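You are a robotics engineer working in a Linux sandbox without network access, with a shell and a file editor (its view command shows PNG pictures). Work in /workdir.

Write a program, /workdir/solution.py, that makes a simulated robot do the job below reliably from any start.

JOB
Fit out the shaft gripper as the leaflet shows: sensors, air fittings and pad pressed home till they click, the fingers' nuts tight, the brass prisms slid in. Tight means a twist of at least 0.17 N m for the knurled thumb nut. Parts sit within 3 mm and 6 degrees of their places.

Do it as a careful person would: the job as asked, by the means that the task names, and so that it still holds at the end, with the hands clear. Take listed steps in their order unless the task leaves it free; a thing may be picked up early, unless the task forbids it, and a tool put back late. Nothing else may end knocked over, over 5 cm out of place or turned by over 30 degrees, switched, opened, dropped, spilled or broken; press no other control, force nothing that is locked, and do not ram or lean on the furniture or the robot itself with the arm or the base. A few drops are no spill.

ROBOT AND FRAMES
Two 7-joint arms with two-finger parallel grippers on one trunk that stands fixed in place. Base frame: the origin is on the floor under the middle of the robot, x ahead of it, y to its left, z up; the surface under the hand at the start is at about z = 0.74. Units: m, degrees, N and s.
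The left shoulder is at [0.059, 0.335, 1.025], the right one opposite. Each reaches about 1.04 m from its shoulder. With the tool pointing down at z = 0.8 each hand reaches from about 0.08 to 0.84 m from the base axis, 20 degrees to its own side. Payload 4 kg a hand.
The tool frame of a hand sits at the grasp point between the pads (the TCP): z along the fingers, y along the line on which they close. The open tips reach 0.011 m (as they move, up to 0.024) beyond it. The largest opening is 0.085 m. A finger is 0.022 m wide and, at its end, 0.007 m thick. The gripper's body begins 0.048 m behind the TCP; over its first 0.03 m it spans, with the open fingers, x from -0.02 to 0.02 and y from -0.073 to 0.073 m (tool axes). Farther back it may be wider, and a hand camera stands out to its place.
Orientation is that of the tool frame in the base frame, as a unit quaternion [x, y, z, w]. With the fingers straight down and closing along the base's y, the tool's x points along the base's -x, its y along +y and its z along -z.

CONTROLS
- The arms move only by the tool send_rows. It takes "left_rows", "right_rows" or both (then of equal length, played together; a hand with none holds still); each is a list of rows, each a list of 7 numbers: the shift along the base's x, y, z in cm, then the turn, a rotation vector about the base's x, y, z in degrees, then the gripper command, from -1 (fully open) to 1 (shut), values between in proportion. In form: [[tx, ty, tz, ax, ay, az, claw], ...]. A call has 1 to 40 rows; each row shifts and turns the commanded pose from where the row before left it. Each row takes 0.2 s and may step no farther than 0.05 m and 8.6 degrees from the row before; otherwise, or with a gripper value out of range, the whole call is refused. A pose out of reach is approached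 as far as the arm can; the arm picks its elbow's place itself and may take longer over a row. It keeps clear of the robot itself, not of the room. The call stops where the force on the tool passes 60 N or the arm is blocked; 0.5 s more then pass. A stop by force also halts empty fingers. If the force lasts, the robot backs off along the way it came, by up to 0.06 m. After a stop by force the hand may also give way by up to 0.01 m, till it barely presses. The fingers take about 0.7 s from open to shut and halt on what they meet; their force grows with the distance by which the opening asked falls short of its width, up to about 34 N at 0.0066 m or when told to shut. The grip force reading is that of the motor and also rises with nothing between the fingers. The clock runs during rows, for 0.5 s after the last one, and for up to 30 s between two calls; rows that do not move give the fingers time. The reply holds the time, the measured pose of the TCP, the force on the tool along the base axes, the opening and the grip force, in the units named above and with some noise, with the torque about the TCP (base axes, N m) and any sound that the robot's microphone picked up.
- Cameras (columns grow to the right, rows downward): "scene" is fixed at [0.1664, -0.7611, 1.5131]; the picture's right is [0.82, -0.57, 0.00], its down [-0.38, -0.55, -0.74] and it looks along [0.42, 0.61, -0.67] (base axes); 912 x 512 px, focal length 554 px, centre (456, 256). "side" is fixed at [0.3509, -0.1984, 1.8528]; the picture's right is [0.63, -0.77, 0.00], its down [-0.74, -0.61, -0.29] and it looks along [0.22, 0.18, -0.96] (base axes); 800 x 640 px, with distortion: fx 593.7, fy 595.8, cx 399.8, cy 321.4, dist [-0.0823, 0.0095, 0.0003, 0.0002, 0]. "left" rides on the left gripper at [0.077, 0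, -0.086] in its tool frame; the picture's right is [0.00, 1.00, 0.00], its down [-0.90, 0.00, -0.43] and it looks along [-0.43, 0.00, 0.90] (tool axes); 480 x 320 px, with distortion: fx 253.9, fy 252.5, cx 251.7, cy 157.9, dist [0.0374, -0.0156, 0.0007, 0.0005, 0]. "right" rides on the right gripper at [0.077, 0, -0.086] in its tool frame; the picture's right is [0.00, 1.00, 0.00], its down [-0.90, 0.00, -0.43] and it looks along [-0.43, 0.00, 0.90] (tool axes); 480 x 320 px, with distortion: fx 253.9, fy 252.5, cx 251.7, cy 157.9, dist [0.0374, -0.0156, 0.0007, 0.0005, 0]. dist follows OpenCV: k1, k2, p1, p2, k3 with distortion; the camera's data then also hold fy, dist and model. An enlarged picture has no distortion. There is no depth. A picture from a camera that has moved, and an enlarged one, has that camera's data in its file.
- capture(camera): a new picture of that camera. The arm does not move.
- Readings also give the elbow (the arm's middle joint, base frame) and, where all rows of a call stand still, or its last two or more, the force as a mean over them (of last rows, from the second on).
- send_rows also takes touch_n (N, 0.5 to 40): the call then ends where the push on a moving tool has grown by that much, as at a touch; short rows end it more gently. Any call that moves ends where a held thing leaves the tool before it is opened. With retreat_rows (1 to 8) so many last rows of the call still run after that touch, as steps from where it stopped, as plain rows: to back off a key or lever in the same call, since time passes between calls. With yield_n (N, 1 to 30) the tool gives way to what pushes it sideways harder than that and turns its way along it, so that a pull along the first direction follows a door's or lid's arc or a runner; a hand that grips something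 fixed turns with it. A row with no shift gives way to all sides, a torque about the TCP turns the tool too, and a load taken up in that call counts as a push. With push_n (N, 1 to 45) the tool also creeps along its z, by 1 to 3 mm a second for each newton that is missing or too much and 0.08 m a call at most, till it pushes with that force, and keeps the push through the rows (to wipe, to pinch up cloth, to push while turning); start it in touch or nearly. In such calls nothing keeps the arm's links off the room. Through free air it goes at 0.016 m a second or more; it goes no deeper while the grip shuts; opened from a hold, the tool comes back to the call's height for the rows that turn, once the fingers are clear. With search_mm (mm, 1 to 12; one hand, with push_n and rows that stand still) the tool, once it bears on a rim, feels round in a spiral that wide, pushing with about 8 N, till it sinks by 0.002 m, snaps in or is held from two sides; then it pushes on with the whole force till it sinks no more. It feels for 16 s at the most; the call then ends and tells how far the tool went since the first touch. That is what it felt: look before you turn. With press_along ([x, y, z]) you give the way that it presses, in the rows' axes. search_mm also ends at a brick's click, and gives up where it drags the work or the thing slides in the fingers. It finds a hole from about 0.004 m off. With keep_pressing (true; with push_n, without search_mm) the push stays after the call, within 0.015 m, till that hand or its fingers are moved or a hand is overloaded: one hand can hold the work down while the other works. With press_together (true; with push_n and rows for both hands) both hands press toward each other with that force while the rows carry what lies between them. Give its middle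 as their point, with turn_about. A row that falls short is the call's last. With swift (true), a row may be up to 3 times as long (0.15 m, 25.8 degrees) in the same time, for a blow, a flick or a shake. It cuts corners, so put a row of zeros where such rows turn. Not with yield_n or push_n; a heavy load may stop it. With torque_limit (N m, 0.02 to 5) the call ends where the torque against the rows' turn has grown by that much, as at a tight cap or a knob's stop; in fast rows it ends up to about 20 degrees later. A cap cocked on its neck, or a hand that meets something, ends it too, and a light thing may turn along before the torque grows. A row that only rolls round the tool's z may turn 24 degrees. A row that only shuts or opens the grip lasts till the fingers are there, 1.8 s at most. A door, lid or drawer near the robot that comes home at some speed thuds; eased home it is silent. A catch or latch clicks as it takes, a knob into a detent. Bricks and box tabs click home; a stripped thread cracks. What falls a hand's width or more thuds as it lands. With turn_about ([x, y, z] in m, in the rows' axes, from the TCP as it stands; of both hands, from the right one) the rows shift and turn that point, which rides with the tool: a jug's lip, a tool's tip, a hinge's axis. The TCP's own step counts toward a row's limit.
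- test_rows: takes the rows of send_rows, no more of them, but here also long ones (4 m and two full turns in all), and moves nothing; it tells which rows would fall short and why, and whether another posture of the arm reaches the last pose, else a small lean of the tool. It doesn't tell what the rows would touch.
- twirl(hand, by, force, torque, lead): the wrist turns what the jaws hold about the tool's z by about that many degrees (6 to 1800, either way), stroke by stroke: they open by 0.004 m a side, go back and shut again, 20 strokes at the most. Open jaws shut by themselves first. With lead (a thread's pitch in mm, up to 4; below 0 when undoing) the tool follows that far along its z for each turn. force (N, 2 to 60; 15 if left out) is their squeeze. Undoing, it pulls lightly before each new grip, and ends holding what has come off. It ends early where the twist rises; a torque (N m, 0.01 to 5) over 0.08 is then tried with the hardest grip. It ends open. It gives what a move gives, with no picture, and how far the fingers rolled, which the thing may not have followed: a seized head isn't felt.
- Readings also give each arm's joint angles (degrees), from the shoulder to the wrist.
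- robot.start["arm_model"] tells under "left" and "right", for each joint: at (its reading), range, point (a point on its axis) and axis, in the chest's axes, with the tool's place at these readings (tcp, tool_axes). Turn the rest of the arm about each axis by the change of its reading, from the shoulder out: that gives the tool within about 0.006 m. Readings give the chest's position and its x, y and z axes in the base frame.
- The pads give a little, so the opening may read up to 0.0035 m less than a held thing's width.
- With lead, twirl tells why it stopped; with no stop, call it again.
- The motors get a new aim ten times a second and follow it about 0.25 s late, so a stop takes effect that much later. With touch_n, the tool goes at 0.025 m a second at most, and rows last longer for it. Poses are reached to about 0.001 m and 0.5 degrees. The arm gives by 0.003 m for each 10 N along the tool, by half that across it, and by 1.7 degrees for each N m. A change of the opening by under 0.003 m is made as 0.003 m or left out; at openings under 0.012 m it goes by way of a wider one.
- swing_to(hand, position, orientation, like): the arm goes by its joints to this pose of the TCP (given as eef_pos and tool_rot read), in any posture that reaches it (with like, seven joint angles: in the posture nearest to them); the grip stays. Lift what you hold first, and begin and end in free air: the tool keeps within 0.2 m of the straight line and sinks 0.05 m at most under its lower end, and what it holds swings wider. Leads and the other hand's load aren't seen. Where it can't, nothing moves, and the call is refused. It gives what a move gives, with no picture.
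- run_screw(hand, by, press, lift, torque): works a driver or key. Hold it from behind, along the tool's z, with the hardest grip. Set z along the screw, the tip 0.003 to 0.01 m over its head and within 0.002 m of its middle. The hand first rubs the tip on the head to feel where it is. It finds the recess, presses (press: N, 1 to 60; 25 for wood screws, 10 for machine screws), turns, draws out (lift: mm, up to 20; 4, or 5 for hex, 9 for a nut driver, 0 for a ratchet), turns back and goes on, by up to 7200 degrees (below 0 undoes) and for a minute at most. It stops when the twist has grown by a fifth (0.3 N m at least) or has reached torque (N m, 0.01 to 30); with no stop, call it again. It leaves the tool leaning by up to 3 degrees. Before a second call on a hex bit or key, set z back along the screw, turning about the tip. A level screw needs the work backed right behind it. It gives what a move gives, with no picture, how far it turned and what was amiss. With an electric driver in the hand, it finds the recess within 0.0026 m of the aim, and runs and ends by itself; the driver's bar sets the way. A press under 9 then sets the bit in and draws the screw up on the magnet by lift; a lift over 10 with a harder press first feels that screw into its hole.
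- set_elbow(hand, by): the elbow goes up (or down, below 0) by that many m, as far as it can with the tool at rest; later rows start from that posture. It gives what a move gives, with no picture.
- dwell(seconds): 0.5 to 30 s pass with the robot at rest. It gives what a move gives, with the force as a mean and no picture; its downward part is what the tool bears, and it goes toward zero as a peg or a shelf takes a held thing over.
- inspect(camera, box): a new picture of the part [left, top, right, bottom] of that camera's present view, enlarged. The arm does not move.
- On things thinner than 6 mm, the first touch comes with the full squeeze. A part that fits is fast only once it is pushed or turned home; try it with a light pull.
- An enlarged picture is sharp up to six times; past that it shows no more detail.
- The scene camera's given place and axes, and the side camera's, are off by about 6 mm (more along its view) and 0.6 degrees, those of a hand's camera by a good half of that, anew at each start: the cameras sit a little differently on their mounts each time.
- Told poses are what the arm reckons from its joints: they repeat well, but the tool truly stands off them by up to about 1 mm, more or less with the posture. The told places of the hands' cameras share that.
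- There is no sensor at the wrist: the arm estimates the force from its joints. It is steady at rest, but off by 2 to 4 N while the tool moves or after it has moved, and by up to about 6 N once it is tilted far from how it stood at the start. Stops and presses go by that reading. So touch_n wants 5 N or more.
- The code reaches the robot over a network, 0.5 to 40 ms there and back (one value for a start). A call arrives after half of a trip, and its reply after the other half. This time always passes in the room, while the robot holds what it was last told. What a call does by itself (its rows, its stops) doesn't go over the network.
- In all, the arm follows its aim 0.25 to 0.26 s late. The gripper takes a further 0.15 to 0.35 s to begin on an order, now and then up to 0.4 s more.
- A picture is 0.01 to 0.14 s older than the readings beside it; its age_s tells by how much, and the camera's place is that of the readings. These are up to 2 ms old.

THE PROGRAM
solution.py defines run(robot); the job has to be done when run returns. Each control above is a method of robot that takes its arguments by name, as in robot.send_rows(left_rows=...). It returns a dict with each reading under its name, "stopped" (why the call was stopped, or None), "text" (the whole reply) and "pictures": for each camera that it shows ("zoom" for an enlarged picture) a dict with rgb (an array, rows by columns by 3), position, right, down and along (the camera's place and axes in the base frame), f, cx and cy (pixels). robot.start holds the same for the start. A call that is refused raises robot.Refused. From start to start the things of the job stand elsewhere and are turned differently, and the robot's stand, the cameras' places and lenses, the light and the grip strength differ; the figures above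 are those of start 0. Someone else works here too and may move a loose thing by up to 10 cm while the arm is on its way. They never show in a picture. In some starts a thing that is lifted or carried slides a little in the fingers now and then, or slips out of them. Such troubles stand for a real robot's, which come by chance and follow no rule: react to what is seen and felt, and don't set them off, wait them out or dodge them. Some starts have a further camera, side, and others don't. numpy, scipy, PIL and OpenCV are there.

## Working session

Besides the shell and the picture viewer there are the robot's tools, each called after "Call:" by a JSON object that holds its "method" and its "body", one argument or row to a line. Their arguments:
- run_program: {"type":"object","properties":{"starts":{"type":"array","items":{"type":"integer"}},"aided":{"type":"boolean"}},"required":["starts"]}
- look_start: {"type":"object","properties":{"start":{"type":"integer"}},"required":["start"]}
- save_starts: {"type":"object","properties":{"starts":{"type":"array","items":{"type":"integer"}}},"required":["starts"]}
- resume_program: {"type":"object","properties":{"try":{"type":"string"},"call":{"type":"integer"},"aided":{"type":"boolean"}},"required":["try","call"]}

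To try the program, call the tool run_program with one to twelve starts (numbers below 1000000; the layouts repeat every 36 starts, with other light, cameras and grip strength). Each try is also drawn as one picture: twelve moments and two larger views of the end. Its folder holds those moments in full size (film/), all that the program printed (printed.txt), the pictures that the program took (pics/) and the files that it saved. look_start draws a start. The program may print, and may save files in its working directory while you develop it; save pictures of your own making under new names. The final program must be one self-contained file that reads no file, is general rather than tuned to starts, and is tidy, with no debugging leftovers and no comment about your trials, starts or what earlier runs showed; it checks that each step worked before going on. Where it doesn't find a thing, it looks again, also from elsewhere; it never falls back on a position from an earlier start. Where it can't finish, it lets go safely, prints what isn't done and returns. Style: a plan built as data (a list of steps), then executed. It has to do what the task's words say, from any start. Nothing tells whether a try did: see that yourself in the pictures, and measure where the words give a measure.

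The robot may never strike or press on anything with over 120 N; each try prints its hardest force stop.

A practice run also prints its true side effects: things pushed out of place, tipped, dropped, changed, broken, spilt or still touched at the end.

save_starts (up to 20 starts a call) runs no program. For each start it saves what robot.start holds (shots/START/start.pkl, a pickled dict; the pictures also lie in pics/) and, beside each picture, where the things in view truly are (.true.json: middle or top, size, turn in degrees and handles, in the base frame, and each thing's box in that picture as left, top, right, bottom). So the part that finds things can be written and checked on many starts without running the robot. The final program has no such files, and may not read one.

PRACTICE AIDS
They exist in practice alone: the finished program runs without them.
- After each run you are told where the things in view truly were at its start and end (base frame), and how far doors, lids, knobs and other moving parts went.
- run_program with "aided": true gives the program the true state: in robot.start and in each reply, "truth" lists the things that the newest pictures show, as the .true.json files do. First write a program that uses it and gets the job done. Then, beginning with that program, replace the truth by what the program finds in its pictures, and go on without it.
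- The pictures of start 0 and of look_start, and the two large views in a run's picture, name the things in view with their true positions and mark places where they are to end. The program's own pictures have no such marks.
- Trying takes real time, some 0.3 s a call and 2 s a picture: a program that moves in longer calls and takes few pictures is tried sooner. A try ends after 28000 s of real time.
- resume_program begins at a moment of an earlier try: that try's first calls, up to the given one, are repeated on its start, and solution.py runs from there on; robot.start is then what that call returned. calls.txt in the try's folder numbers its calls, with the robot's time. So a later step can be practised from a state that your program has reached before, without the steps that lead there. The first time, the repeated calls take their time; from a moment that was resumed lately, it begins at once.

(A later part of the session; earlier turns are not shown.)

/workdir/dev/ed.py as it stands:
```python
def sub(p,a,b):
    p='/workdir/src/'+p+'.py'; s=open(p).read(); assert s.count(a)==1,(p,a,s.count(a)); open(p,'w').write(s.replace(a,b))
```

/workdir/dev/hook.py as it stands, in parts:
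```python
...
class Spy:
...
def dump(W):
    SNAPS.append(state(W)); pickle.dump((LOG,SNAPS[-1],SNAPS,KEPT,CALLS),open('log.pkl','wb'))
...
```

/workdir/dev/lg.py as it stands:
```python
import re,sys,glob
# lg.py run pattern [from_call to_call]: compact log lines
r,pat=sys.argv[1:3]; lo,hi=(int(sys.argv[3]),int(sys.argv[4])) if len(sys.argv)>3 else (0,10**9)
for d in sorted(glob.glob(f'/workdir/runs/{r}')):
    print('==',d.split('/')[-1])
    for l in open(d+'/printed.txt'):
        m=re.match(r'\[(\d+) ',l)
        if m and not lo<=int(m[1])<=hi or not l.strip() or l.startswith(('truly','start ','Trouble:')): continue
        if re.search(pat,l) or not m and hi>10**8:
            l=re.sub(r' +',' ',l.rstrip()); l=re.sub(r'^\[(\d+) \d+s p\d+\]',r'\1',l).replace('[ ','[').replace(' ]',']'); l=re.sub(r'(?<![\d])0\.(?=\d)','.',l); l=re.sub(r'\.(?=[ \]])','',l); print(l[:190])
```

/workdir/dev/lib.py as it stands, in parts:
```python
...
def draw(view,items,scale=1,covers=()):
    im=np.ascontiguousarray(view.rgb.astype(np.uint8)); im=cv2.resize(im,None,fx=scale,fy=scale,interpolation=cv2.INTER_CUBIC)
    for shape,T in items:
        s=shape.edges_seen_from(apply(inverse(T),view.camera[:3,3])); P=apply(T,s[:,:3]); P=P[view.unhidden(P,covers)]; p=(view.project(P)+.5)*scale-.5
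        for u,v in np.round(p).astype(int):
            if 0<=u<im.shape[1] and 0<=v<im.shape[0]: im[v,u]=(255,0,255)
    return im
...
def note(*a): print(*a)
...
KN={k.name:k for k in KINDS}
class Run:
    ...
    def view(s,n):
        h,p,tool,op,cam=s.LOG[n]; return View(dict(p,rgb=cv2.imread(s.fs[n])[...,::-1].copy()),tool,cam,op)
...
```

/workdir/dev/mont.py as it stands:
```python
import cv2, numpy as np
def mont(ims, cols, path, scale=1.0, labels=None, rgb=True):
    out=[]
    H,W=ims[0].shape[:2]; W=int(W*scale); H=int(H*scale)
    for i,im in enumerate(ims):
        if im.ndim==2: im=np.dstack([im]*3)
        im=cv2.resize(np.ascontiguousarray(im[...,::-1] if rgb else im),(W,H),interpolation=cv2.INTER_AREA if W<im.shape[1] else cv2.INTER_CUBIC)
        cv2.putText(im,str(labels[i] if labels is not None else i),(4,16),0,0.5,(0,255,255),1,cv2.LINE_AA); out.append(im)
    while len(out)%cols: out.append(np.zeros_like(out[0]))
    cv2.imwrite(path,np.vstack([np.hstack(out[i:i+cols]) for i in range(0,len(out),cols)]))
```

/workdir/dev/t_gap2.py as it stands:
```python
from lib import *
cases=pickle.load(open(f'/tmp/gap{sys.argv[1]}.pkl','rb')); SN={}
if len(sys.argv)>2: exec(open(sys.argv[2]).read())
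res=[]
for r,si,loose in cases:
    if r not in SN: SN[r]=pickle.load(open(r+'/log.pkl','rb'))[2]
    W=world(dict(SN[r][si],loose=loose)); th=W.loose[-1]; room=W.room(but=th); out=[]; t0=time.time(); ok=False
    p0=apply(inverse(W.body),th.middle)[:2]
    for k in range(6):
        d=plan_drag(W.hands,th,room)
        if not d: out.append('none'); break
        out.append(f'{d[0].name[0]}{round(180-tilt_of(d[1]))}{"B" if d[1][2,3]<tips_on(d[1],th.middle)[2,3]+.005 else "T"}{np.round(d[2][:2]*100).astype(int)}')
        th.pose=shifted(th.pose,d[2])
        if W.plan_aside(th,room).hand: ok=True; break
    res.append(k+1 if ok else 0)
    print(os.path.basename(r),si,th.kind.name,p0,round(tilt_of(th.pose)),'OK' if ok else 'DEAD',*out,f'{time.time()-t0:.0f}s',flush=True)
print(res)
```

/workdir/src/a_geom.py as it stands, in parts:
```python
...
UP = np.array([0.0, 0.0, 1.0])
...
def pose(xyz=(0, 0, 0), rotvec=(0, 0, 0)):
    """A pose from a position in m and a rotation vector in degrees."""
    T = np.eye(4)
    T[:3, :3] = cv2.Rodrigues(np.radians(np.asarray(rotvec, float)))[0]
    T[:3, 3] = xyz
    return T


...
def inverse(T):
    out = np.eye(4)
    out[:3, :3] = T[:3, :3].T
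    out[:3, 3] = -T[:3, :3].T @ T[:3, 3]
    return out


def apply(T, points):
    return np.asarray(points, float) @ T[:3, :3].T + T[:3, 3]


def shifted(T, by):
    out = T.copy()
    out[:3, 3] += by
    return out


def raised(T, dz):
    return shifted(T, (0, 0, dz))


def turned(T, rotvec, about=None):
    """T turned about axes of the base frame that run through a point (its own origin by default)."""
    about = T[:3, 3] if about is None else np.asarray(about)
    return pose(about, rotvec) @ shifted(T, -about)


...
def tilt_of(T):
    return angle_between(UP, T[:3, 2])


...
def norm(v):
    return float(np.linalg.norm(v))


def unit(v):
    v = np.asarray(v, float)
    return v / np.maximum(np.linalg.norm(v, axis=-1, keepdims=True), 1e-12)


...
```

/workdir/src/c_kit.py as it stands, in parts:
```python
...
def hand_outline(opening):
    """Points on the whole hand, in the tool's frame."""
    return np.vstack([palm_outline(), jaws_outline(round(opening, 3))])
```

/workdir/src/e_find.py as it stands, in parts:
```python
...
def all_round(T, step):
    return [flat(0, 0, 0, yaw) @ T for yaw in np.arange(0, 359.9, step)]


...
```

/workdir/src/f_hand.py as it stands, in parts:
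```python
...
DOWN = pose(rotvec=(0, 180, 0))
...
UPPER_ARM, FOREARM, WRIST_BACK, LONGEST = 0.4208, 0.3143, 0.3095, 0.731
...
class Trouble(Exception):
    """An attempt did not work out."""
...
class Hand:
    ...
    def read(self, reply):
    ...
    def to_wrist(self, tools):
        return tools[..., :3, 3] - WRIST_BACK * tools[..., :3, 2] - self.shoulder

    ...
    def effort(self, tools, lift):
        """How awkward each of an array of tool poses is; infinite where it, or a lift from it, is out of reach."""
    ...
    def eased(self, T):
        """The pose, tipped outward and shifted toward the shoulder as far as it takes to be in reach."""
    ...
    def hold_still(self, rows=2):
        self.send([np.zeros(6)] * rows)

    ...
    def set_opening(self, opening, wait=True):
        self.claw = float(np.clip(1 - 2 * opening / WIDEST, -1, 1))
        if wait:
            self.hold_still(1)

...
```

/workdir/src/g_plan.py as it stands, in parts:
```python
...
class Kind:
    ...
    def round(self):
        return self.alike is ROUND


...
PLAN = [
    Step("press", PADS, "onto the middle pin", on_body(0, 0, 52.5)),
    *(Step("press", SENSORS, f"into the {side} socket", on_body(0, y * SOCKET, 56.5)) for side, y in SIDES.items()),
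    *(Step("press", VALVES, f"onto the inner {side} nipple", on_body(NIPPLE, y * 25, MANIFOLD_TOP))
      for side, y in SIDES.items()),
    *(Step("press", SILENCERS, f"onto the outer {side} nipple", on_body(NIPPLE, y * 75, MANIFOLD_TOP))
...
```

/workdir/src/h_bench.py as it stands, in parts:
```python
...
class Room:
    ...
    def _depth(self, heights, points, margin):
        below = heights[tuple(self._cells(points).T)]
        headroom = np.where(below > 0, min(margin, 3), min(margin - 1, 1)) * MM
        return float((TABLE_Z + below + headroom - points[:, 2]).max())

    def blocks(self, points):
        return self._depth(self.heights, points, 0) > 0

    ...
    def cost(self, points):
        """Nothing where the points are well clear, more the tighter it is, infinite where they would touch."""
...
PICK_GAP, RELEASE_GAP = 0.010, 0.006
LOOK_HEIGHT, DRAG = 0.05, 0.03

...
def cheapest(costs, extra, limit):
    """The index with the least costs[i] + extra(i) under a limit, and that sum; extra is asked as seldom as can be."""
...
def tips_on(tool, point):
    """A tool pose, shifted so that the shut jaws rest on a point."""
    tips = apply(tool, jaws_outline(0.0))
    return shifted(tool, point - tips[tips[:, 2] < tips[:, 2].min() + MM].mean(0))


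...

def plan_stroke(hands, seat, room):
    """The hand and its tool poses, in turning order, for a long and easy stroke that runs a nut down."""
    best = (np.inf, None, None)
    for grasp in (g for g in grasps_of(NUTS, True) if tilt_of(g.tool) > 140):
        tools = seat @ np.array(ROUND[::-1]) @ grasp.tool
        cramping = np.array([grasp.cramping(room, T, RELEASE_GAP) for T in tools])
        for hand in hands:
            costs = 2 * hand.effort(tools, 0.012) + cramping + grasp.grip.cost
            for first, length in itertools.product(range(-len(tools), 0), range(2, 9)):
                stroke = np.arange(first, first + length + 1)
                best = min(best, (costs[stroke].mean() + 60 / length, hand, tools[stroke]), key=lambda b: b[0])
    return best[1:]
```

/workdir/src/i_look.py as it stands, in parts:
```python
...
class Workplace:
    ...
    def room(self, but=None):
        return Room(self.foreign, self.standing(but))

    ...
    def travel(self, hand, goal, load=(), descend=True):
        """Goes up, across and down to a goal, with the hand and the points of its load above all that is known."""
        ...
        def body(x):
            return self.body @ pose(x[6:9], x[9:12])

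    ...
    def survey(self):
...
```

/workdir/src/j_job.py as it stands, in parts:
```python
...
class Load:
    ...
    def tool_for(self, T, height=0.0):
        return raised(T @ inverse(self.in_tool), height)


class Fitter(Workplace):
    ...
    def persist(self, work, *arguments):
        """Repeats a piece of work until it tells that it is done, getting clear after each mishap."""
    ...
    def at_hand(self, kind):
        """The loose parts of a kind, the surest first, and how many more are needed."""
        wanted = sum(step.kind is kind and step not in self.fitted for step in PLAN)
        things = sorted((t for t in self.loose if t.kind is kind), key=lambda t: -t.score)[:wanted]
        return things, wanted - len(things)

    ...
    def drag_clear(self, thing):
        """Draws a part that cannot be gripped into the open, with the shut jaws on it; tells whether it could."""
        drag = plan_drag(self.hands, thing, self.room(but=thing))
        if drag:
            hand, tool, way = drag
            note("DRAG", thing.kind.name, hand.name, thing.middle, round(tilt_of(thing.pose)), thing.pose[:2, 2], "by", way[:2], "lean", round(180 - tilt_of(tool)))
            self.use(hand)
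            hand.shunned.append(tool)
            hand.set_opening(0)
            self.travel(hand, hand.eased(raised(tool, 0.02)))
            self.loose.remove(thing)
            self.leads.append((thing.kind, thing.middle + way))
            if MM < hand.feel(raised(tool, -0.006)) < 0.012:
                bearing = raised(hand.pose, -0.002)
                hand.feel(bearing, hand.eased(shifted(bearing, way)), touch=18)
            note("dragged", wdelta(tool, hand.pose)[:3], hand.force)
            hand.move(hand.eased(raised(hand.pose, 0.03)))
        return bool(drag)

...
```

```bash
cd /workdir/dev; cat > newdrag.py <<'EOF'
def plan_drag(hands, thing, room):
    """A hand, its pose with the shut jaws on top of a thing, and the shift that draws the thing into the open."""
    skin = apply(thing.pose, thing.kind.shape.skin[0][:, :3])
    top = skin[np.argmax(skin[:, 2] - 0.5 * np.linalg.norm((skin - thing.middle)[:, :2], axis=1))]
    core = thing.middle + 0.7 * (skin - thing.middle)
    tools = np.array([tips_on(T, top) for lean in range(0, 60, 10) for spin in all_round(DOWN, 45)
                      for T in all_round(turned(spin, (0, lean, 0)), 30 if lean else 360)])
    sparse = hand_outline(0.03)[::6]

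    def openness(way):
        there = np.array([shifted(T, way) for T in tools])
        able = np.isfinite([hand.effort(there, 0.02) for hand in hands]).any(0)
        return sum(not room.blocks(apply(T, sparse)) for T in there[able])

    def along(points, way):
        return np.vstack([points + share * way for share in np.linspace(0, 1, 1 + round(norm(way) / 0.01))])

    ways = [length * T[:3, 0] for T in all_round(np.eye(4), 15) for length in (0.03, 0.06, 0.1, 0.15)]
    ways = [way for way in ways if not room.blocks(along(core, way)[len(core):])]
    for way in sorted(ways, key=lambda way: 100 * norm(way) - min(openness(way), 60)):
        way = unit(way) * min(norm(way), 0.06)
        swept = cache(lambda i: np.inf if room.blocks(apply(tools[i], hand_outline(0.0)[::6])) else room.cost(along(apply(tools[i], hand_outline(0.0)), way)))
        there = np.array([shifted(T, way) for T in tools])
        (i, _), hand = min(((cheapest(np.maximum(hand.effort(tools, 0.02), hand.effort(there, 0.02)), swept, np.inf), hand) for hand in hands),
                           key=lambda choice: choice[0][1])
        if i is not None:
            return hand, tools[i], way
    return None
EOF
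timeout 550 python t_gap2.py 0 newdrag.py > o1.txt & timeout 550 python t_gap2.py 1 newdrag.py > o2.txt; wait; cat o1.txt o2.txt | cut -c1-170
```

```text
031_start76 17 prism [0.087 0.017] 90 OK l0T[3 0] 2s
026_start68 13 thumb nut [0.084 0.01 ] 67 DEAD none 1s
031_start76 15 prism [ 0.093 -0.129] 90 OK l20T[3 0] 1s
026_start62 16 prism [ 0.086 -0.01 ] 90 OK l0T[3 5] 1s
026_start64 15 prism [ 0.11  -0.014] 90 OK r10T[3 0] 1s
026_start70 16 prism [ 0.093 -0.093] 90 OK r30T[ 2 -6] 0s
031_start78 8 finger [ 0.17  -0.075] 137 OK r20T[1 3] r20T[0 3] r20T[0 3] r20T[0 3] r20T[0 3] r20T[0 3] 10s
026_start70 13 thumb nut [0.097 0.076] 67 OK l20T[0 6] 1s
031_start82 13 thumb nut [0.097 0.038] 180 OK r30T[3 0] 2s
026_start64 13 thumb nut [ 0.163 -0.07 ] 67 DEAD none 2s
026_start62 16 prism [0.093 0.086] 90 OK l10T[3 0] 1s
031_start80 1 sensor [ 0.144 -0.189] 90 OK r20T[-1  3] 1s
026_start70 14 thumb nut [ 0.077 -0.034] 0 DEAD none 1s
031_start78 12 thumb nut [-0.118  0.094] 67 OK r0T[1 3] 2s
026_start64 11 thumb nut [0.083 0.028] 67 OK l20T[3 0] 1s
031_start82 16 prism [0.155 0.064] 90 OK l20T[-1  3] l20T[0 3] l10T[0 3] l10T[0 3] 5s
026_start70 18 prism [ 0.12 -0.11] 90 OK r40T[-2 -3] r30T[-3 -2] r30T[3 0] 2s
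026_start70 15 prism [ 0.116 -0.1  ] 0 OK r40T[ 0 -3] 1s
026_start68 4 throttle valve [0.078 0.056] 90 OK l30T[6 0] 2s
026_start70 11 thumb nut [0.076 0.025] 0 DEAD none 1s
026_start62 11 thumb nut [0.08  0.016] 67 OK l30T[2 6] 1s
031_start80 15 prism [0.091 0.041] 90 OK l30T[3 0] 1s
026_start68 8 finger [ 0.107 -0.02 ] 90 OK r30T[3 0] 1s
026_start64 12 thumb nut [ 0.086 -0.041] 67 OK r20T[3 0] 1s
031_start76 12 thumb nut [-0.107 -0.179] 67 OK l10T[3 0] 1s
026_start70 17 prism [0.086 0.104] 90 OK l20T[1 3] 1s
031_start82 15 prism [0.118 0.039] 90 OK l20T[3 0] 1s
031_start76 18 prism [0.089 0.029] 90 OK l0T[3 0] 1s
026_start64 12 thumb nut [0.089 0.057] 0 OK l20T[3 0] 1s
031_start78 18 prism [0.103 0.082] 90 OK r10T[3 0] 1s
026_start68 16 prism [0.085 0.009] 90 DEAD none 1s
026_start70 14 thumb nut [0.078 0.086] 67 OK l10T[0 6] 0s
026_start68 9 finger [0.108 0.069] 0 OK l30T[3 0] 1s
[1, 0, 1, 1, 1, 1, 6, 1, 1, 0, 1, 1, 0, 1, 1, 4, 3, 1, 1, 0, 1, 1, 1, 1, 1, 1, 1, 1, 1, 1, 0, 1, 1]
026_start71 14 thumb nut [ 0.083 -0.089] 90 OK r10T[3 0] 1s
031_start83 15 prism [ 0.091 -0.052] 90 OK r30T[3 0] 2s
026_start63 18 prism [ 0.111 -0.045] 90 OK r10T[3 0] 1s
026_start63 18 prism [ 0.105 -0.038] 90 OK r30T[3 0] 1s
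026_start63 12 thumb nut [0.079 0.047] 67 OK l30T[3 0] 1s
026_start65 17 prism [0.085 0.049] 0 OK l10T[3 0] 1s
031_start77 13 thumb nut [ 0.019 -0.139] 90 OK r0T[-3 -1] 1s
031_start83 18 prism [ 0.094 -0.008] 90 OK r30T[ 2 -3] 1s
026_start69 16 prism [ 0.096 -0.086] 90 OK r20T[ 3 -2] 1s
031_start83 15 prism [0.086 0.066] 90 OK l10T[3 0] 1s
031_start77 18 prism [0.123 0.032] 90 OK l10T[1 3] 1s
026_start69 17 prism [0.084 0.08 ] 90 OK l10T[2 3] 1s
026_start67 8 finger [0.149 0.182] 137 DEAD l20T[3 0] l20T[1 3] l30T[1 3] l30T[1 3] l30T[3 1] l30T[-3  1] 10s
031_start79 13 thumb nut [ 0.075 -0.056] 0 OK r30T[ 2 -2] r20T[6 0] 2s
031_start81 15 prism [0.107 0.058] 90 OK r40T[3 0] 1s
026_start67 12 thumb nut [ 0.094 -0.01 ] 0 DEAD none 2s
026_start65 3 throttle valve [0.17  0.137] 90 OK l50T[-1  3] 2s
031_start79 18 prism [ 0.08  -0.105] 0 OK r10T[-1 -3] r20T[3 0] 2s
031_start79 15 prism [ 0.144 -0.036] 90 OK r30T[ 0 -3] r20T[ 0 -3] 2s
026_start67 14 thumb nut [0.122 0.009] 0 DEAD none 2s
026_start69 13 thumb nut [ 0.086 -0.098] 90 OK r10T[-3 -5] 1s
031_start77 15 prism [0.091 0.004] 90 OK l20T[3 0] 1s
026_start69 16 prism [0.105 0.017] 90 DEAD none 1s
031_start79 14 thumb nut [ 0.11  -0.015] 67 DEAD none 2s
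031_start79 8 finger [ 0.162 -0.133] 137 DEAD r30T[1 3] r30T[-1  3] l30T[1 3] l30T[0 3] r30T[0 3] l30T[-1  3] 3s
031_start81 6 silencer [0.073 0.017] 0 OK r10T[3 0] 2s
031_start83 9 finger [0.149 0.189] 90 OK l10T[-2 -3] 0s
026_start69 12 thumb nut [0.087 0.034] 67 OK l30T[0 6] l20T[3 1] 2s
[1, 1, 1, 1, 1, 1, 1, 1, 1, 1, 1, 1, 0, 2, 1, 0, 1, 2, 2, 0, 1, 1, 0, 0, 0, 1, 1, 2]
```

```bash
cd /workdir/dev; python - <<'EOF'
from ed import sub
import re
s=open('../src/h_bench.py').read()
a=s.index('def plan_drag('); b=s.index('def plan_stroke(')
new='''def swept(points, way):
    """Points, and where they are on each centimetre of a way."""
    return np.vstack([points + share * way for share in np.linspace(0, 1, 1 + round(norm(way) / 0.01))])


def plan_drag(hands, thing, room):
    """A hand, its pose with the shut jaws on top of a thing, and the shift that draws the thing toward the open."""
    skin = apply(thing.pose, thing.kind.shape.skin[0][:, :3])
    top = skin[np.argmax(skin[:, 2] - 0.5 * np.linalg.norm((skin - thing.middle)[:, :2], axis=1))]
    core = thing.middle + 0.7 * (skin - thing.middle)
    tools = np.array([tips_on(T, top) for lean in range(0, 60, 10) for spin in all_round(DOWN, 45)
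                      for T in all_round(turned(spin, (0, lean, 0)), 30 if lean else 360)])

    def efforts(way):
        return np.array([hand.effort(pose(way) @ tools, 0.02) for hand in hands])

    def openness(way):
        able = np.isfinite(efforts(way)).any(0)
        return min(sum(not room.blocks(apply(T, hand_outline(0.03)[::6]) + way) for T in tools[able]), 60)

    ways = [length * T[:3, 0] for T in all_round(np.eye(4), 15) for length in (0.03, 0.06, 0.1, 0.15)]
    ways = [way for way in ways if not room.blocks(swept(core, way)[len(core):])]
    for way in sorted(ways, key=lambda way: 100 * norm(way) - openness(way)):
        shift = unit(way) * min(norm(way), LONGEST_DRAG)
        costs = np.maximum(efforts(0 * shift), efforts(shift))
        i, _ = cheapest(costs.min(0), lambda i: room.cost(swept(apply(tools[i], hand_outline(0.0)), shift)), np.inf)
        if i is not None:
            return hands[costs[:, i].argmin()], tools[i], shift
    return None


'''
open('../src/h_bench.py','w').write((s[:a]+new+s[b:]).replace('LOOK_HEIGHT, DRAG = 0.05, 0.03','LOOK_HEIGHT, LONGEST_DRAG = 0.05, 0.06'))
sub('j_job','bearing = raised(hand.pose, -0.002)','bearing = raised(hand.pose, -0.003)')
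EOF
cat > gap.py <<'EOF'
RNG=np.random.default_rng()
ARM=[0]
Fitter.tighten=lambda s,st:None
_insert=Fitter.insert
def insert(self,load,step,in_body):
    if not ARM[0]: return _insert(self,load,step,in_body)
    ARM[0]=0; hand=load.hand
    p=apply(self.body,(RNG.uniform(.078,.1),RNG.uniform(-.08,.08),0))
    T=load.tool_for(self.body@in_body,0.0); T[:2,3]=p[:2]; T[2,3]=.80
    out=unit(hand.to_wrist(T)*(1,1,0))
    for _ in range(30):
        if norm(hand.to_wrist(raised(T,.06)))<LONGEST-.003: break
        T=turned(T,np.cross(out,UP)*2)
    pts=np.vstack([hand_outline(hand.opening+.012),load.outline])
    T=raised(T,max(0,self.room()._depth(self.room().widened[1],apply(T,pts),3)))
    self.travel(hand,hand.eased(T),load.outline)
    hand.set_opening(hand.opening+.012); hand.hold_still(2); hand.set_opening(0)
    note('DROPPED',np.round(apply(inverse(self.body),hand.pose[:3,3]),3))
    raise Trouble('dropped')
Fitter.insert=insert
def run(robot):
    W=Fitter(Spy(robot))
    try:
        W.survey(); dump(W)
        for i in range(7,19):
            ARM[0]=i>10
            ok=W.persist(W.advance,PLAN[i]); dump(W)
            note('STEPDONE' if ok else 'FAILED',i,'fallen left',[t.kind.name for t in W.loose if t.fallen],'missing',W.at_hand(PLAN[i].kind)[1])
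    except Exception: traceback.print_exc(file=sys.stdout)
    dump(W); print(' '*3000)
EOF
cd ..; python build.py full gap; grep -n "DRAG\b" src/*.py
```

```text
2248 lines
src/h_bench.py:123:LOOK_HEIGHT, LONGEST_DRAG = 0.05, 0.06
src/h_bench.py:254:        shift = unit(way) * min(norm(way), LONGEST_DRAG)
src/j_job.py:263:            note("DRAG", thing.kind.name, hand.name, thing.middle, round(tilt_of(thing.pose)), thing.pose[:2, 2], "by", way[:2], "lean", round(180 - tilt_of(tool)))
```

Call:
{"method": "run_program", "body": {
  "starts": [88,89,90,91]
}}

```text
start 88: the program ran to its end; ended at 1151 s after 568 calls; force stops 0; side effects: none; picture: runs/033_start88/film.png
truly, at the start (base frame, m): gripper finger middle [0.865, 0.334, 0.776], turned 139.0 degrees; prism insert middle [0.619, -0.232, 0.758], turned 100.0 degrees; gripper finger middle [0.511, -0.017, 0.776], turned -7.0 degrees; prism insert middle [0.527, -0.292, 0.758], turned -179.0 degrees; gripper finger middle [0.44, 0.243, 0.776], turned -167.0 degrees; prism insert middle [0.599, -0.325, 0.758], turned 173.0 degrees; gripper finger middle [0.556, 0.424, 0.776], turned 37.0 degrees; prism insert middle [0.502, -0.368, 0.758], turned 72.0 degrees; knurled thumb nut middle [0.645, 0.181, 0.752], turned -86.0 degrees; knurled thumb nut middle [0.654, 0.32, 0.752], turned -10.0 degrees; knurled thumb nut middle [0.713, 0.394, 0.752], turned 114.0 degrees; knurled thumb nut middle [0.751, 0.248, 0.752], turned -52.0 degrees; proximity sensor middle [0.745, -0.17, 0.775], turned -81.0 degrees; throttle valve middle [0.566, -0.15, 0.758], turned 49.0 degrees; air silencer middle [0.734, -0.396, 0.76], turned -142.0 degrees; proximity sensor middle [0.753, -0.225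, 0.775], turned -81.0 degrees
truly, at the end (base frame, m): gripper finger middle [0.645, -0.051, 0.836], turned 90.0 degrees; prism insert middle [0.765, 0.039, 0.755], turned 126.0 degrees; gripper finger middle [0.645, 0.091, 0.836], turned -90.0 degrees; prism insert middle [0.717, 0.05, 0.854], turned -91.0 degrees; gripper finger middle [0.717, -0.051, 0.836], turned 90.0 degrees; prism insert middle [0.717, -0.009, 0.854], turned 90.0 degrees; gripper finger middle [0.717, 0.091, 0.836], turned -91.0 degrees; prism insert middle [0.801, 0.027, 0.755], turned -110.0 degrees; knurled thumb nut middle [0.717, -0.073, 0.83], turned -66.0 degrees; knurled thumb nut middle [0.76, -0.005, 0.751], turned 5.0 degrees; knurled thumb nut middle [0.717, 0.113, 0.83], turned 55.0 degrees; knurled thumb nut middle [0.805, 0.068, 0.752], turned -95.0 degrees; proximity sensor middle [0.745, -0.17, 0.775], turned -81.0 degrees; throttle valve middle [0.566, -0.15, 0.758], turned 49.0 degrees; air silencer middle [0.734, -0.396, 0.76], turned -142.0 degrees; proximity sensor middle [0.753, -0.225, 0.775], turned -81.0 degrees

start 89: the program ran to its end; ended at 1005 s after 572 calls; force stops 0; side effects: none; picture: runs/033_start89/film.png
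truly, at the start (base frame, m): gripper finger middle [0.672, 0.329, 0.776], turned -56.0 degrees; prism insert middle [0.854, -0.372, 0.758], turned -157.0 degrees; gripper finger middle [0.395, 0.33, 0.776], turned 98.0 degrees; prism insert middle [0.316, -0.159, 0.758], turned 128.0 degrees; gripper finger middle [0.657, 0.207, 0.776], turned 81.0 degrees; prism insert middle [0.602, -0.171, 0.758], turned 72.0 degrees; gripper finger middle [0.808, 0.297, 0.776], turned -156.0 degrees; prism insert middle [0.497, -0.157, 0.758], turned 172.0 degrees; knurled thumb nut middle [0.5, 0.246, 0.752], turned 34.0 degrees; knurled thumb nut middle [0.751, 0.174, 0.752], turned -7.0 degrees; knurled thumb nut middle [0.534, 0.369, 0.752], turned 150.0 degrees; knurled thumb nut middle [0.583, 0.312, 0.752], turned -122.0 degrees; proximity sensor middle [0.674, -0.203, 0.775], turned -56.0 degrees; throttle valve middle [0.475, 0.005, 0.758], turned -32.0 degrees; air silencer middle [0.462, -0.051, 0.76], turned 57.0 degrees; proximity sensor middle [0.705, -0.25, 0.775], turned -56.0 degrees
truly, at the end (base frame, m): gripper finger middle [0.667, 0.091, 0.836], turned -90.0 degrees; prism insert middle [0.668, -0.009, 0.854], turned 90.0 degrees; gripper finger middle [0.595, -0.051, 0.836], turned 90.0 degrees; prism insert middle [0.596, 0.049, 0.854], turned -90.0 degrees; gripper finger middle [0.667, -0.051, 0.836], turned 90.0 degrees; prism insert middle [0.714, 0.002, 0.754], turned 25.0 degrees; gripper finger middle [0.595, 0.091, 0.836], turned -89.0 degrees; prism insert middle [0.668, 0.049, 0.854], turned -90.0 degrees; knurled thumb nut middle [0.667, -0.073, 0.83], turned -19.0 degrees; knurled thumb nut middle [0.704, 0.055, 0.752], turned 157.0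 degrees; knurled thumb nut middle [0.595, 0.113, 0.83], turned 95.0 degrees; knurled thumb nut middle [0.667, 0.113, 0.83], turned 124.0 degrees; proximity sensor middle [0.674, -0.203, 0.775], turned -56.0 degrees; throttle valve middle [0.475, 0.005, 0.758], turned -32.0 degrees; air silencer middle [0.462, -0.051, 0.76], turned 57.0 degrees; proximity sensor middle [0.705, -0.25, 0.775], turned -56.0 degrees

start 90: the program ran to its end; ended at 1032 s after 646 calls; force stops 0; side effects: none; picture: runs/033_start90/film.png
truly, at the start (base frame, m): gripper finger middle [0.33, 0.205, 0.776], turned 48.0 degrees; prism insert middle [0.515, -0.107, 0.758], turned 64.0 degrees; gripper finger middle [0.664, 0.271, 0.776], turned 43.0 degrees; prism insert middle [0.766, -0.078, 0.758], turned 139.0 degrees; gripper finger middle [0.533, 0.444, 0.776], turned -73.0 degrees; prism insert middle [0.565, -0.115, 0.758], turned -18.0 degrees; gripper finger middle [0.472, 0.247, 0.776], turned -47.0 degrees; prism insert middle [0.881, -0.169, 0.758], turned -172.0 degrees; knurled thumb nut middle [0.74, 0.526, 0.752], turned 54.0 degrees; knurled thumb nut middle [0.657, 0.388, 0.752], turned 3.0 degrees; knurled thumb nut middle [0.679, 0.495, 0.752], turned 81.0 degrees; knurled thumb nut middle [0.853, 0.383, 0.752], turned 122.0 degrees; proximity sensor middle [0.686, -0.112, 0.775], turned -128.0 degrees; throttle valve middle [0.437, 0.131, 0.758], turned -50.0 degrees; air silencer middle [0.355, -0.216, 0.76], turned 141.0 degrees; proximity sensor middle [0.652, -0.156, 0.775], turned -128.0 degrees
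truly, at the end (base frame, m): gripper finger middle [0.595, -0.001, 0.836], turned 90.0 degrees; prism insert middle [0.667, 0.099, 0.854], turned -91.0 degrees; gripper finger middle [0.667, -0.001, 0.836], turned 91.0 degrees; prism insert middle [0.595, 0.041, 0.854], turned 90.0 degrees; gripper finger middle [0.667, 0.141, 0.836], turned -91.0 degrees; prism insert middle [0.594, 0.099, 0.854], turned -90.0 degrees; gripper finger middle [0.595, 0.141, 0.836], turned -91.0 degrees; prism insert middle [0.666, 0.041, 0.854], turned 91.0 degrees; knurled thumb nut middle [0.667, -0.023, 0.83], turned 161.0 degrees; knurled thumb nut middle [0.595, 0.163, 0.83], turned -161.0 degrees; knurled thumb nut middle [0.667, 0.163, 0.83], turned 6.0 degrees; knurled thumb nut middle [0.595, -0.023, 0.83], turned -39.0 degrees; proximity sensor middle [0.686, -0.112, 0.775], turned -128.0 degrees; throttle valve middle [0.437, 0.131, 0.758], turned -50.0 degrees; air silencer middle [0.355, -0.216, 0.76], turned 141.0 degrees; proximity sensor middle [0.652, -0.156, 0.775], turned -128.0 degrees

start 91: the program ran to its end; ended at 1184 s after 734 calls; force stops 0; side effects: none; picture: runs/033_start91/film.png
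truly, at the start (base frame, m): gripper finger middle [0.863, 0.258, 0.776], turned 35.0 degrees; prism insert middle [0.574, -0.226, 0.758], turned 95.0 degrees; gripper finger middle [0.402, 0.394, 0.776], turned 155.0 degrees; prism insert middle [0.75, -0.176, 0.758], turned -28.0 degrees; gripper finger middle [0.604, 0.199, 0.776], turned 42.0 degrees; prism insert middle [0.863, -0.331, 0.758], turned 161.0 degrees; gripper finger middle [0.629, 0.419, 0.776], turned -57.0 degrees; prism insert middle [0.49, -0.414, 0.758], turned 14.0 degrees; knurled thumb nut middle [0.731, -0.031, 0.752], turned -174.0 degrees; knurled thumb nut middle [0.442, 0.111, 0.752], turned 100.0 degrees; knurled thumb nut middle [0.358, 0.136, 0.752], turned -108.0 degrees; knurled thumb nut middle [0.389, 0.213, 0.752], turned 82.0 degrees; proximity sensor middle [0.73, -0.281, 0.775], turned -95.0 degrees; throttle valve middle [0.755, -0.078, 0.758], turned 169.0 degrees; air silencer middle [0.385, -0.181, 0.76], turned 175.0 degrees; proximity sensor middle [0.725, -0.337, 0.775], turned -95.0 degrees
truly, at the end (base frame, m): gripper finger middle [0.595, -0.101, 0.836], turned 90.0 degrees; prism insert middle [0.596, -0.001, 0.854], turned -89.0 degrees; gripper finger middle [0.595, 0.041, 0.836], turned -89.0 degrees; prism insert middle [0.596, -0.059, 0.854], turned 90.0 degrees; gripper finger middle [0.667, -0.101, 0.836], turned 90.0 degrees; prism insert middle [0.667, -0.059, 0.854], turned 90.0 degrees; gripper finger middle [0.667, 0.041, 0.836], turned -90.0 degrees; prism insert middle [0.667, -0.001, 0.854], turned -90.0 degrees; knurled thumb nut middle [0.595, 0.063, 0.83], turned -86.0 degrees; knurled thumb nut middle [0.667, -0.123, 0.83], turned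 -146.0 degrees; knurled thumb nut middle [0.667, 0.063, 0.83], turned -138.0 degrees; knurled thumb nut middle [0.595, -0.123, 0.83], turned -101.0 degrees; proximity sensor middle [0.73, -0.281, 0.775], turned -95.0 degrees; throttle valve middle [0.446, -0.077, 0.758], turned -132.0 degrees; air silencer middle [0.385, -0.181, 0.76], turned 175.0 degrees; proximity sensor middle [0.725, -0.337, 0.775], turned -95.0 degrees
```

```bash
cd /workdir; for s in 88 89 90 91; do echo == $s; python dev/lg.py "033_start$s" 'DRAG|dragged|FAILED|STEPDONE 1|TROUBLE|DROPPED' | grep -v "slipped out" | cut -c1-170; done
```

```text
== 88
== 033_start88
165 STEPDONE 10 fallen left [] missing 0
175 DROPPED [.094 .02 .089]
199 STEPDONE 11 fallen left ['thumb nut'] missing 0
210 DROPPED [.095 -.066 .068]
218 DRAG thumb nut right [.79 -.018 .752] 67 [.92 .043] by [-.016 -.058] lean 20
222 dragged [-15.3 -58.2 -3.5] [.9 .1 -.9]
261 STEPDONE 12 fallen left ['thumb nut'] missing 0
272 DROPPED [.092 .064 .123]
277 TROUBLE no thumb nut is to be had
277 FAILED 13 fallen left ['thumb nut', 'thumb nut'] missing 0
277 TROUBLE no thumb nut is to be had
277 FAILED 14 fallen left ['thumb nut', 'thumb nut'] missing 0
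287 DROPPED [.094 -.013 .083]
292 DRAG prism right [.769 -.002 .755] 90 [.979 .206] by [-.008 -.029] lean 30
297 dragged [-5.1 -28.5 -1.4] [3.3 1.4 6.8]
305 DRAG prism right [.762 -.031 .754] 90 [.981 .194] by [.016 -.058] lean 30
309 dragged [16 -57.4 -1] [1.7 .4 2.5]
360 STEPDONE 15 fallen left ['thumb nut', 'thumb nut'] missing 0
371 DROPPED [.095 -.001 .082]
420 STEPDONE 16 fallen left ['thumb nut', 'thumb nut', 'prism'] missing 0
430 DROPPED [.09 -.012 .131]
568 TROUBLE no prism is to be had
568 FAILED 17 fallen left ['thumb nut', 'thumb nut', 'prism', 'prism'] missing 0
568 TROUBLE no prism is to be had
568 FAILED 18 fallen left ['thumb nut', 'thumb nut', 'prism', 'prism'] missing 0
== 89
== 033_start89
163 STEPDONE 10 fallen left [] missing 0
173 DROPPED [.088 -.054 .125]
223 STEPDONE 11 fallen left [] missing 0
234 DROPPED [.097 .04 .124]
270 STEPDONE 12 fallen left [] missing 0
281 DROPPED [.087 .034 .123]
330 STEPDONE 13 fallen left [] missing 0
342 DROPPED [.083 -.012 .105]
350 TROUBLE the pad is no longer where it was
358 TROUBLE no thumb nut is to be had
358 FAILED 14 fallen left ['pad'] missing 0
369 DROPPED [.079 .064 .15]
413 STEPDONE 15 fallen left ['pad'] missing 0
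424 DROPPED [.097 -.06 .116]
459 TROUBLE the prism is not between the jaws
499 STEPDONE 16 fallen left ['pad', 'prism'] missing 0
522 DROPPED [.098 .051 .127]
571 STEPDONE 17 fallen left ['pad', 'prism'] missing 0
571 TROUBLE no prism is to be had
572 FAILED 18 fallen left ['pad', 'prism'] missing 0
== 90
== 033_start90
156 STEPDONE 10 fallen left [] missing 0
167 DROPPED [.094 -.021 .119]
215 STEPDONE 11 fallen left [] missing 0
226 DROPPED [.08 .003 .082]
275 STEPDONE 12 fallen left [] missing 0
286 DROPPED [.087 -.07 .111]
334 STEPDONE 13 fallen left [] missing 0
344 DROPPED [.086 .068 .091]
368 STEPDONE 14 fallen left [] missing 0
378 DROPPED [.081 .005 .077]
400 STEPDONE 15 fallen left [] missing 0
424 DROPPED [.092 .06 .119]
482 STEPDONE 16 fallen left [] missing 0
504 DROPPED [.085 -.03 .153]
509 DRAG prism left [.713 .084 .758] 0 [-0 -0] by [.026 .015] lean 10
513 dragged [25.3 13.5 -.5] [-5.7 .1 3.9]
579 STEPDONE 17 fallen left [] missing 0
602 DROPPED [.089 -.041 .124]
607 DRAG prism left [.723 .017 .758] 0 [-0 0] by [.03 0] lean 10
611 dragged [29.9 .3 .8] [-2.5 2.2 4.4]
646 STEPDONE 18 fallen left [] missing 0
== 91
== 033_start91
165 STEPDONE 10 fallen left [] missing 0
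176 DROPPED [.094 -.078 .069]
207 STEPDONE 11 fallen left [] missing 0
218 DROPPED [.082 -.018 .122]
299 TROUBLE the thumb nut is no longer where it was
382 STEPDONE 12 fallen left [] missing 0
392 DROPPED [.099 -.049 .116]
424 DRAG thumb nut right [.787 -.04 .751] 67 [-.286 .875] by [-.015 .026] lean 30
428 dragged [-15 26.6 -2.2] [2.9 -2.2 1]
437 DRAG thumb nut right [.791 -.038 .751] 67 [-.109 .914] by [-.015 .026] lean 40
441 dragged [-15.2 25.9 -9.4] [3.9 -2.5 -1.3]
494 STEPDONE 13 fallen left [] missing 0
504 DROPPED [.091 -.029 .12]
554 STEPDONE 14 fallen left [] missing 0
564 DROPPED [.095 -.059 .116]
591 STEPDONE 15 fallen left [] missing 0
601 DROPPED [.084 .008 .153]
639 STEPDONE 16 fallen left [] missing 0
649 DROPPED [.097 -.041 .06]
689 STEPDONE 17 fallen left [] missing 0
711 DROPPED [.082 .07 .107]
734 STEPDONE 18 fallen left [] missing 0
```

```bash
cd /workdir; python dev/lg.py '033_start89' '.' | awk '$1>=342 && $1<=360 || $1>=424 && $1<=470' | grep -v better | cut -c1-200; python dev/lg.py '033_start88' '.' | awk '$1>=430 && $1<=570' | grep -v better | cut -c1-200 | head -60;  python dev/lg.py '033_start91' '.' | awk '$1>=218 && $1<=345' | grep -v better | cut -c1-200 | head -60
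```

```text
342 DROPPED [.083 -.012 .105]
342 TROUBLE the thumb nut slipped out of the jaws
343 STEP screw a thumb nut onto the front right stud
347 139 [.716 .007 .752] 0 .86
347 UNCOVER pad
347 take right cost 35 lean 0 0 y (0, 0, 36) -7 [.723 -.049 .761] [.446 .086 .74]
350 pre 140 .04 [4.1 -13.6 0 0 0 0]
350 TROUBLE the pad is no longer where it was
351 STEP screw a thumb nut onto the front right stud
355 142 [.689 -.226 .752] 0 .83
356 HOLE 143 .82 .79 [.4 .1 .6]
357 HOLE 144 .85 .81 [.5 .3 .6]
358 145 [.737 -.075 .752] 90 .83
358 TROUBLE no thumb nut is to be had
358 FAILED 14 fallen left ['pad'] missing 0
358 STEP slide a prism into the back left finger
358 take left cost 11 lean 0 0 y (10.5, 0, 28) .0 [.316 -.159 .758] seat
424 DROPPED [.097 -.06 .116]
424 TROUBLE the prism slipped out of the jaws
425 STEP slide a prism into the back right finger
429 160 [.689 -.226 .752] 0 .83
430 HOLE 161 .83 .79 [.5 .2 .6]
431 HOLE 162 .86 .8 [.5 .2 .6]
432 163 [.713 .001 .754] 90 .82
435 165 [.689 -.226 .752] 0 .82
436 HOLE 166 .84 .8 [.4 -.7 .2]
437 HOLE 167 .91 .8 [.4 -.7 0]
438 168 [.673 -.496 .755] 90 .28
443 170 [.714 0 .754] 90 .76
452 STUDY 171 3 [.713 .002 .757] 90 .54 .76
452 take right cost 36 lean 15 15 y (10.5, 0, 28) .0 [.854 -.373 .758] [.39 .006 .74]
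455 pre 174 .87 [.2 1 -.7 0 0 -1.3]
459 TROUBLE the prism is not between the jaws
460 STEP slide a prism into the back right finger
464 176 [.69 -.227 .752] 0 .9
465 HOLE 177 .88 .81 [.1 .5 .9]
466 HOLE 178 .0 .0 [0 0 0]
467 179 [.921 -.375 .758] 0 .76
467 take right cost 43 lean 35 35 y (10.5, 0, 28) .0 [.921 -.375 .758] [.39 .006 .74]
469 pre 180 .69 [-.5 -.4 -.1 0 0 .4]
430 DROPPED [.09 -.012 .131]
430 TROUBLE the prism slipped out of the jaws
431 STEP slide a prism into the front left finger
435 186 [.748 -.196 .752] 0 .79
436 HOLE 187 .92 .43 [0 -.1 -.1]
437 HOLE 188 .85 .79 [0 .3 .4]
438 189 [.764 .04 .754] 90 .77
443 191 [.744 -.158 .752] 0 .33
444 192 [.804 .024 .752] 90 .3
453 STUDY 193 1 [0 0 .758] 0 .0 .0
457 197 [.748 -.196 .752] 0 .86
458 HOLE 198 .82 .8 [0 -.3 .1]
459 HOLE 199 .84 .8 [0 -.3 0]
460 200 [.803 .028 .754] 90 .34
461 201 [.896 .067 .755] 90 .21
462 202 [.765 .039 .755] 90 .93
463 203 [.716 -.498 .754] 90 .12
472 STUDY 204 1 [0 0 .758] 0 .0 .0
481 STUDY 207 1 [.812 .017 .758] 180 .19 .77
488 212 [.75 -.203 .752] 0 .49
495 215 [.693 -.539 .752] 0 .28
496 216 [.749 -.197 .752] 0 .79
497 HOLE 217 .85 .77 [-.5 -.5 .1]
498 HOLE 218 .85 .77 [-.7 -.4 .1]
499 219 [.684 -.496 .754] 90 .12
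505 222 [.647 -.514 .752] 0 .36
506 223 [.616 -.499 .752] 90 .21
510 225 [.748 -.195 .751] 0 .81
511 HOLE 226 .86 .36 [0 -.6 .1]
512 HOLE 227 .9 .79 [.3 -.8 -.2]
513 228 [.764 .041 .755] 90 .79
517 230 [.749 -.196 .752] 0 .84
518 HOLE 231 .84 .8 [-.3 -.3 .1]
519 HOLE 232 .86 .8 [-.3 -.3 0]
523 234 [.747 -.196 .752] 0 .72
524 HOLE 235 .86 .8 [.3 -.3 0]
525 HOLE 236 .91 .8 [.2 -.4 -.1]
526 237 [.764 .04 .755] 90 .71
530 239 [.743 -.159 .752] 0 .33
531 240 [.804 .023 .752] 90 .3
540 STUDY 241 2 [0 0 .758] 0 .0 .0
549 STUDY 244 3 [0 0 .758] 0 .0 .0
554 248 [.748 -.196 .752] 0 .87
555 HOLE 249 .81 .8 [-.1 -.4 .1]
556 HOLE 250 .82 .8 [-.2 -.5 0]
557 251 [.807 .02 .752] 90 .37
558 252 [.717 -.499 .754] 90 .11
559 253 [.765 .04 .755] 90 .94
568 STUDY 254 2 [.764 .04 .757] 90 .75 .51
568 TROUBLE no prism is to be had
568 FAILED 17 fallen left ['thumb nut', 'thumb nut', 'prism', 'prism'] missing 0
568 STEP slide a prism into the front right finger
568 TROUBLE no prism is to be had
568 FAILED 18 fallen left ['thumb nut', 'thumb nut', 'prism', 'prism'] missing 0
218 DROPPED [.082 -.018 .122]
218 TROUBLE the thumb nut slipped out of the jaws
219 STEP screw a thumb nut onto the back right stud
223 107 [.727 -.309 .752] 0 .78
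224 HOLE 108 .93 .44 [-.2 -.5 -.1]
225 HOLE 109 .81 .77 [-.2 .1 .4]
226 110 [.72 -.105 .752] 90 .69
229 112 [.638 -.56 .752] 0 .36
230 113 [.728 -.308 .752] 0 .88
231 HOLE 114 .7 .07 [-.4 -.2 0]
232 HOLE 115 .84 .8 [-.4 -.5 .1]
233 116 [.679 -.654 .752] 90 .4
234 117 [.68 -.541 .752] 90 .22
235 118 [.72 -.104 .753] 90 .6
240 120 [.676 -.085 .752] 0 .0
241 121 [.719 -.104 .752] 90 .68
250 STUDY 122 2 [.674 -.052 .806] 88 .31 .84
254 126 [.727 -.31 .752] 0 .85
255 HOLE 127 .91 .8 [-.1 .4 -.1]
256 HOLE 128 .86 .8 [-.1 .3 0]
259 130 [.639 -.563 .752] 0 .44
260 131 [.729 -.31 .752] 0 .74
261 HOLE 132 .87 .76 [-.4 -.7 .1]
262 HOLE 133 .84 .76 [-.4 -.5 .1]
263 134 [.675 -.54 .752] 90 .15
272 138 [.726 -.31 .752] 0 .85
273 HOLE 139 .83 .79 [-.5 .8 .1]
274 HOLE 140 .0 .0 [0 0 0]
277 142 [.871 .533 .751] 67 .35
281 144 [.727 -.308 .752] 0 .73
282 HOLE 145 .86 .79 [-.3 -.3 .1]
283 HOLE 146 .85 .8 [-.2 -.3 .1]
284 147 [.684 -.57 .752] 90 .28
285 148 [.72 -.105 .752] 90 .7
289 150 [.727 -.307 .752] 0 .87
290 HOLE 151 .83 .46 [-.2 0 .3]
291 HOLE 152 .8 .8 [-.3 -.4 .1]
292 153 [.722 -.107 .751] 67 .31
296 155 [.72 -.105 .752] 90 .76
296 UNCOVER thumb nut
296 take right cost 23 lean 0 0 y (0, 0, 18.5) .0 [.735 -.119 .752] [.446 -.102 .74]
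299 pre 156 .28 [.9 -1.5 0 0 0 0]
299 TROUBLE the thumb nut is no longer where it was
300 STEP screw a thumb nut onto the back right stud
304 158 [.727 -.308 .752] 0 .78
305 HOLE 159 .83 .78 [0 0 .4]
306 HOLE 160 .87 .8 [0 .1 .5]
307 161 [.735 -.12 .753] 0 .42
310 163 [.637 -.56 .752] 0 .36
311 164 [.727 -.308 .752] 0 .88
312 HOLE 165 .76 .09 [0 -1 0]
313 HOLE 166 .83 .8 [-.3 -.5 .1]
314 167 [.679 -.654 .752] 90 .48
315 168 [.736 -.12 .752] 0 .38
316 169 [.677 -.53 .752] 90 .18
325 STUDY 170 2 [.735 -.118 .755] 19 .62 .98
325 take right cost 37 lean 24 5 y (0, 0, 18.5) .0 [.735 -.118 .755] [.446 -.102 .74]
327 pre 173 .66 [1.6 1 -2.8 0 0 -13.4]
331 watch 174 .35 [0 0 .5] .59 .0244
333 watch 175 .68 [-.2 -.1 -.1] .68 .0244
```

```bash
cd /workdir/dev; rm -f ../v/a.png; python - <<'EOF'
from lib import *
r=Run('033_start88')
ims=[draw(r.view(n),[]) for n in (189,192,200,202,240,251,193,207,254)]
cv2.imwrite('../v/a.png',np.vstack([np.hstack(ims[i:i+3]) for i in (0,3,6)])[...,::-1])
for s in r.SNAPS[-4:]:
    print(s['call'],[(n,np.round(apply(T,KN[n].shape.middle),3),round(tilt_of(T)),round(sc,2)) for n,T,sc in s['loose'] if n in('prism','thumb nut')])
EOF
```

```text
420 [('prism', array([ 0.503, -0.367,  0.758]), 0, 0.8), ('thumb nut', array([0.792, 0.005, 0.752]), 67, 0.63), ('thumb nut', array([0.796, 0.039, 0.752]), 67, 0.68), ('prism', array([0.777, 0.029, 0.756]), 90, 0.68)]
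568 [('thumb nut', array([0.792, 0.005, 0.752]), 67, 0.63), ('thumb nut', array([0.796, 0.039, 0.752]), 67, 0.68), ('prism', array([0.777, 0.029, 0.756]), 90, 0.68), ('prism', array([0.764, 0.04 , 0.757]), 90, 0.75)]
568 [('thumb nut', array([0.792, 0.005, 0.752]), 67, 0.63), ('thumb nut', array([0.796, 0.039, 0.752]), 67, 0.68), ('prism', array([0.777, 0.029, 0.756]), 90, 0.68), ('prism', array([0.764, 0.04 , 0.757]), 90, 0.75)]
568 [('thumb nut', array([0.792, 0.005, 0.752]), 67, 0.63), ('thumb nut', array([0.796, 0.039, 0.752]), 67, 0.68), ('prism', array([0.777, 0.029, 0.756]), 90, 0.68), ('prism', array([0.764, 0.04 , 0.757]), 90, 0.75)]
```

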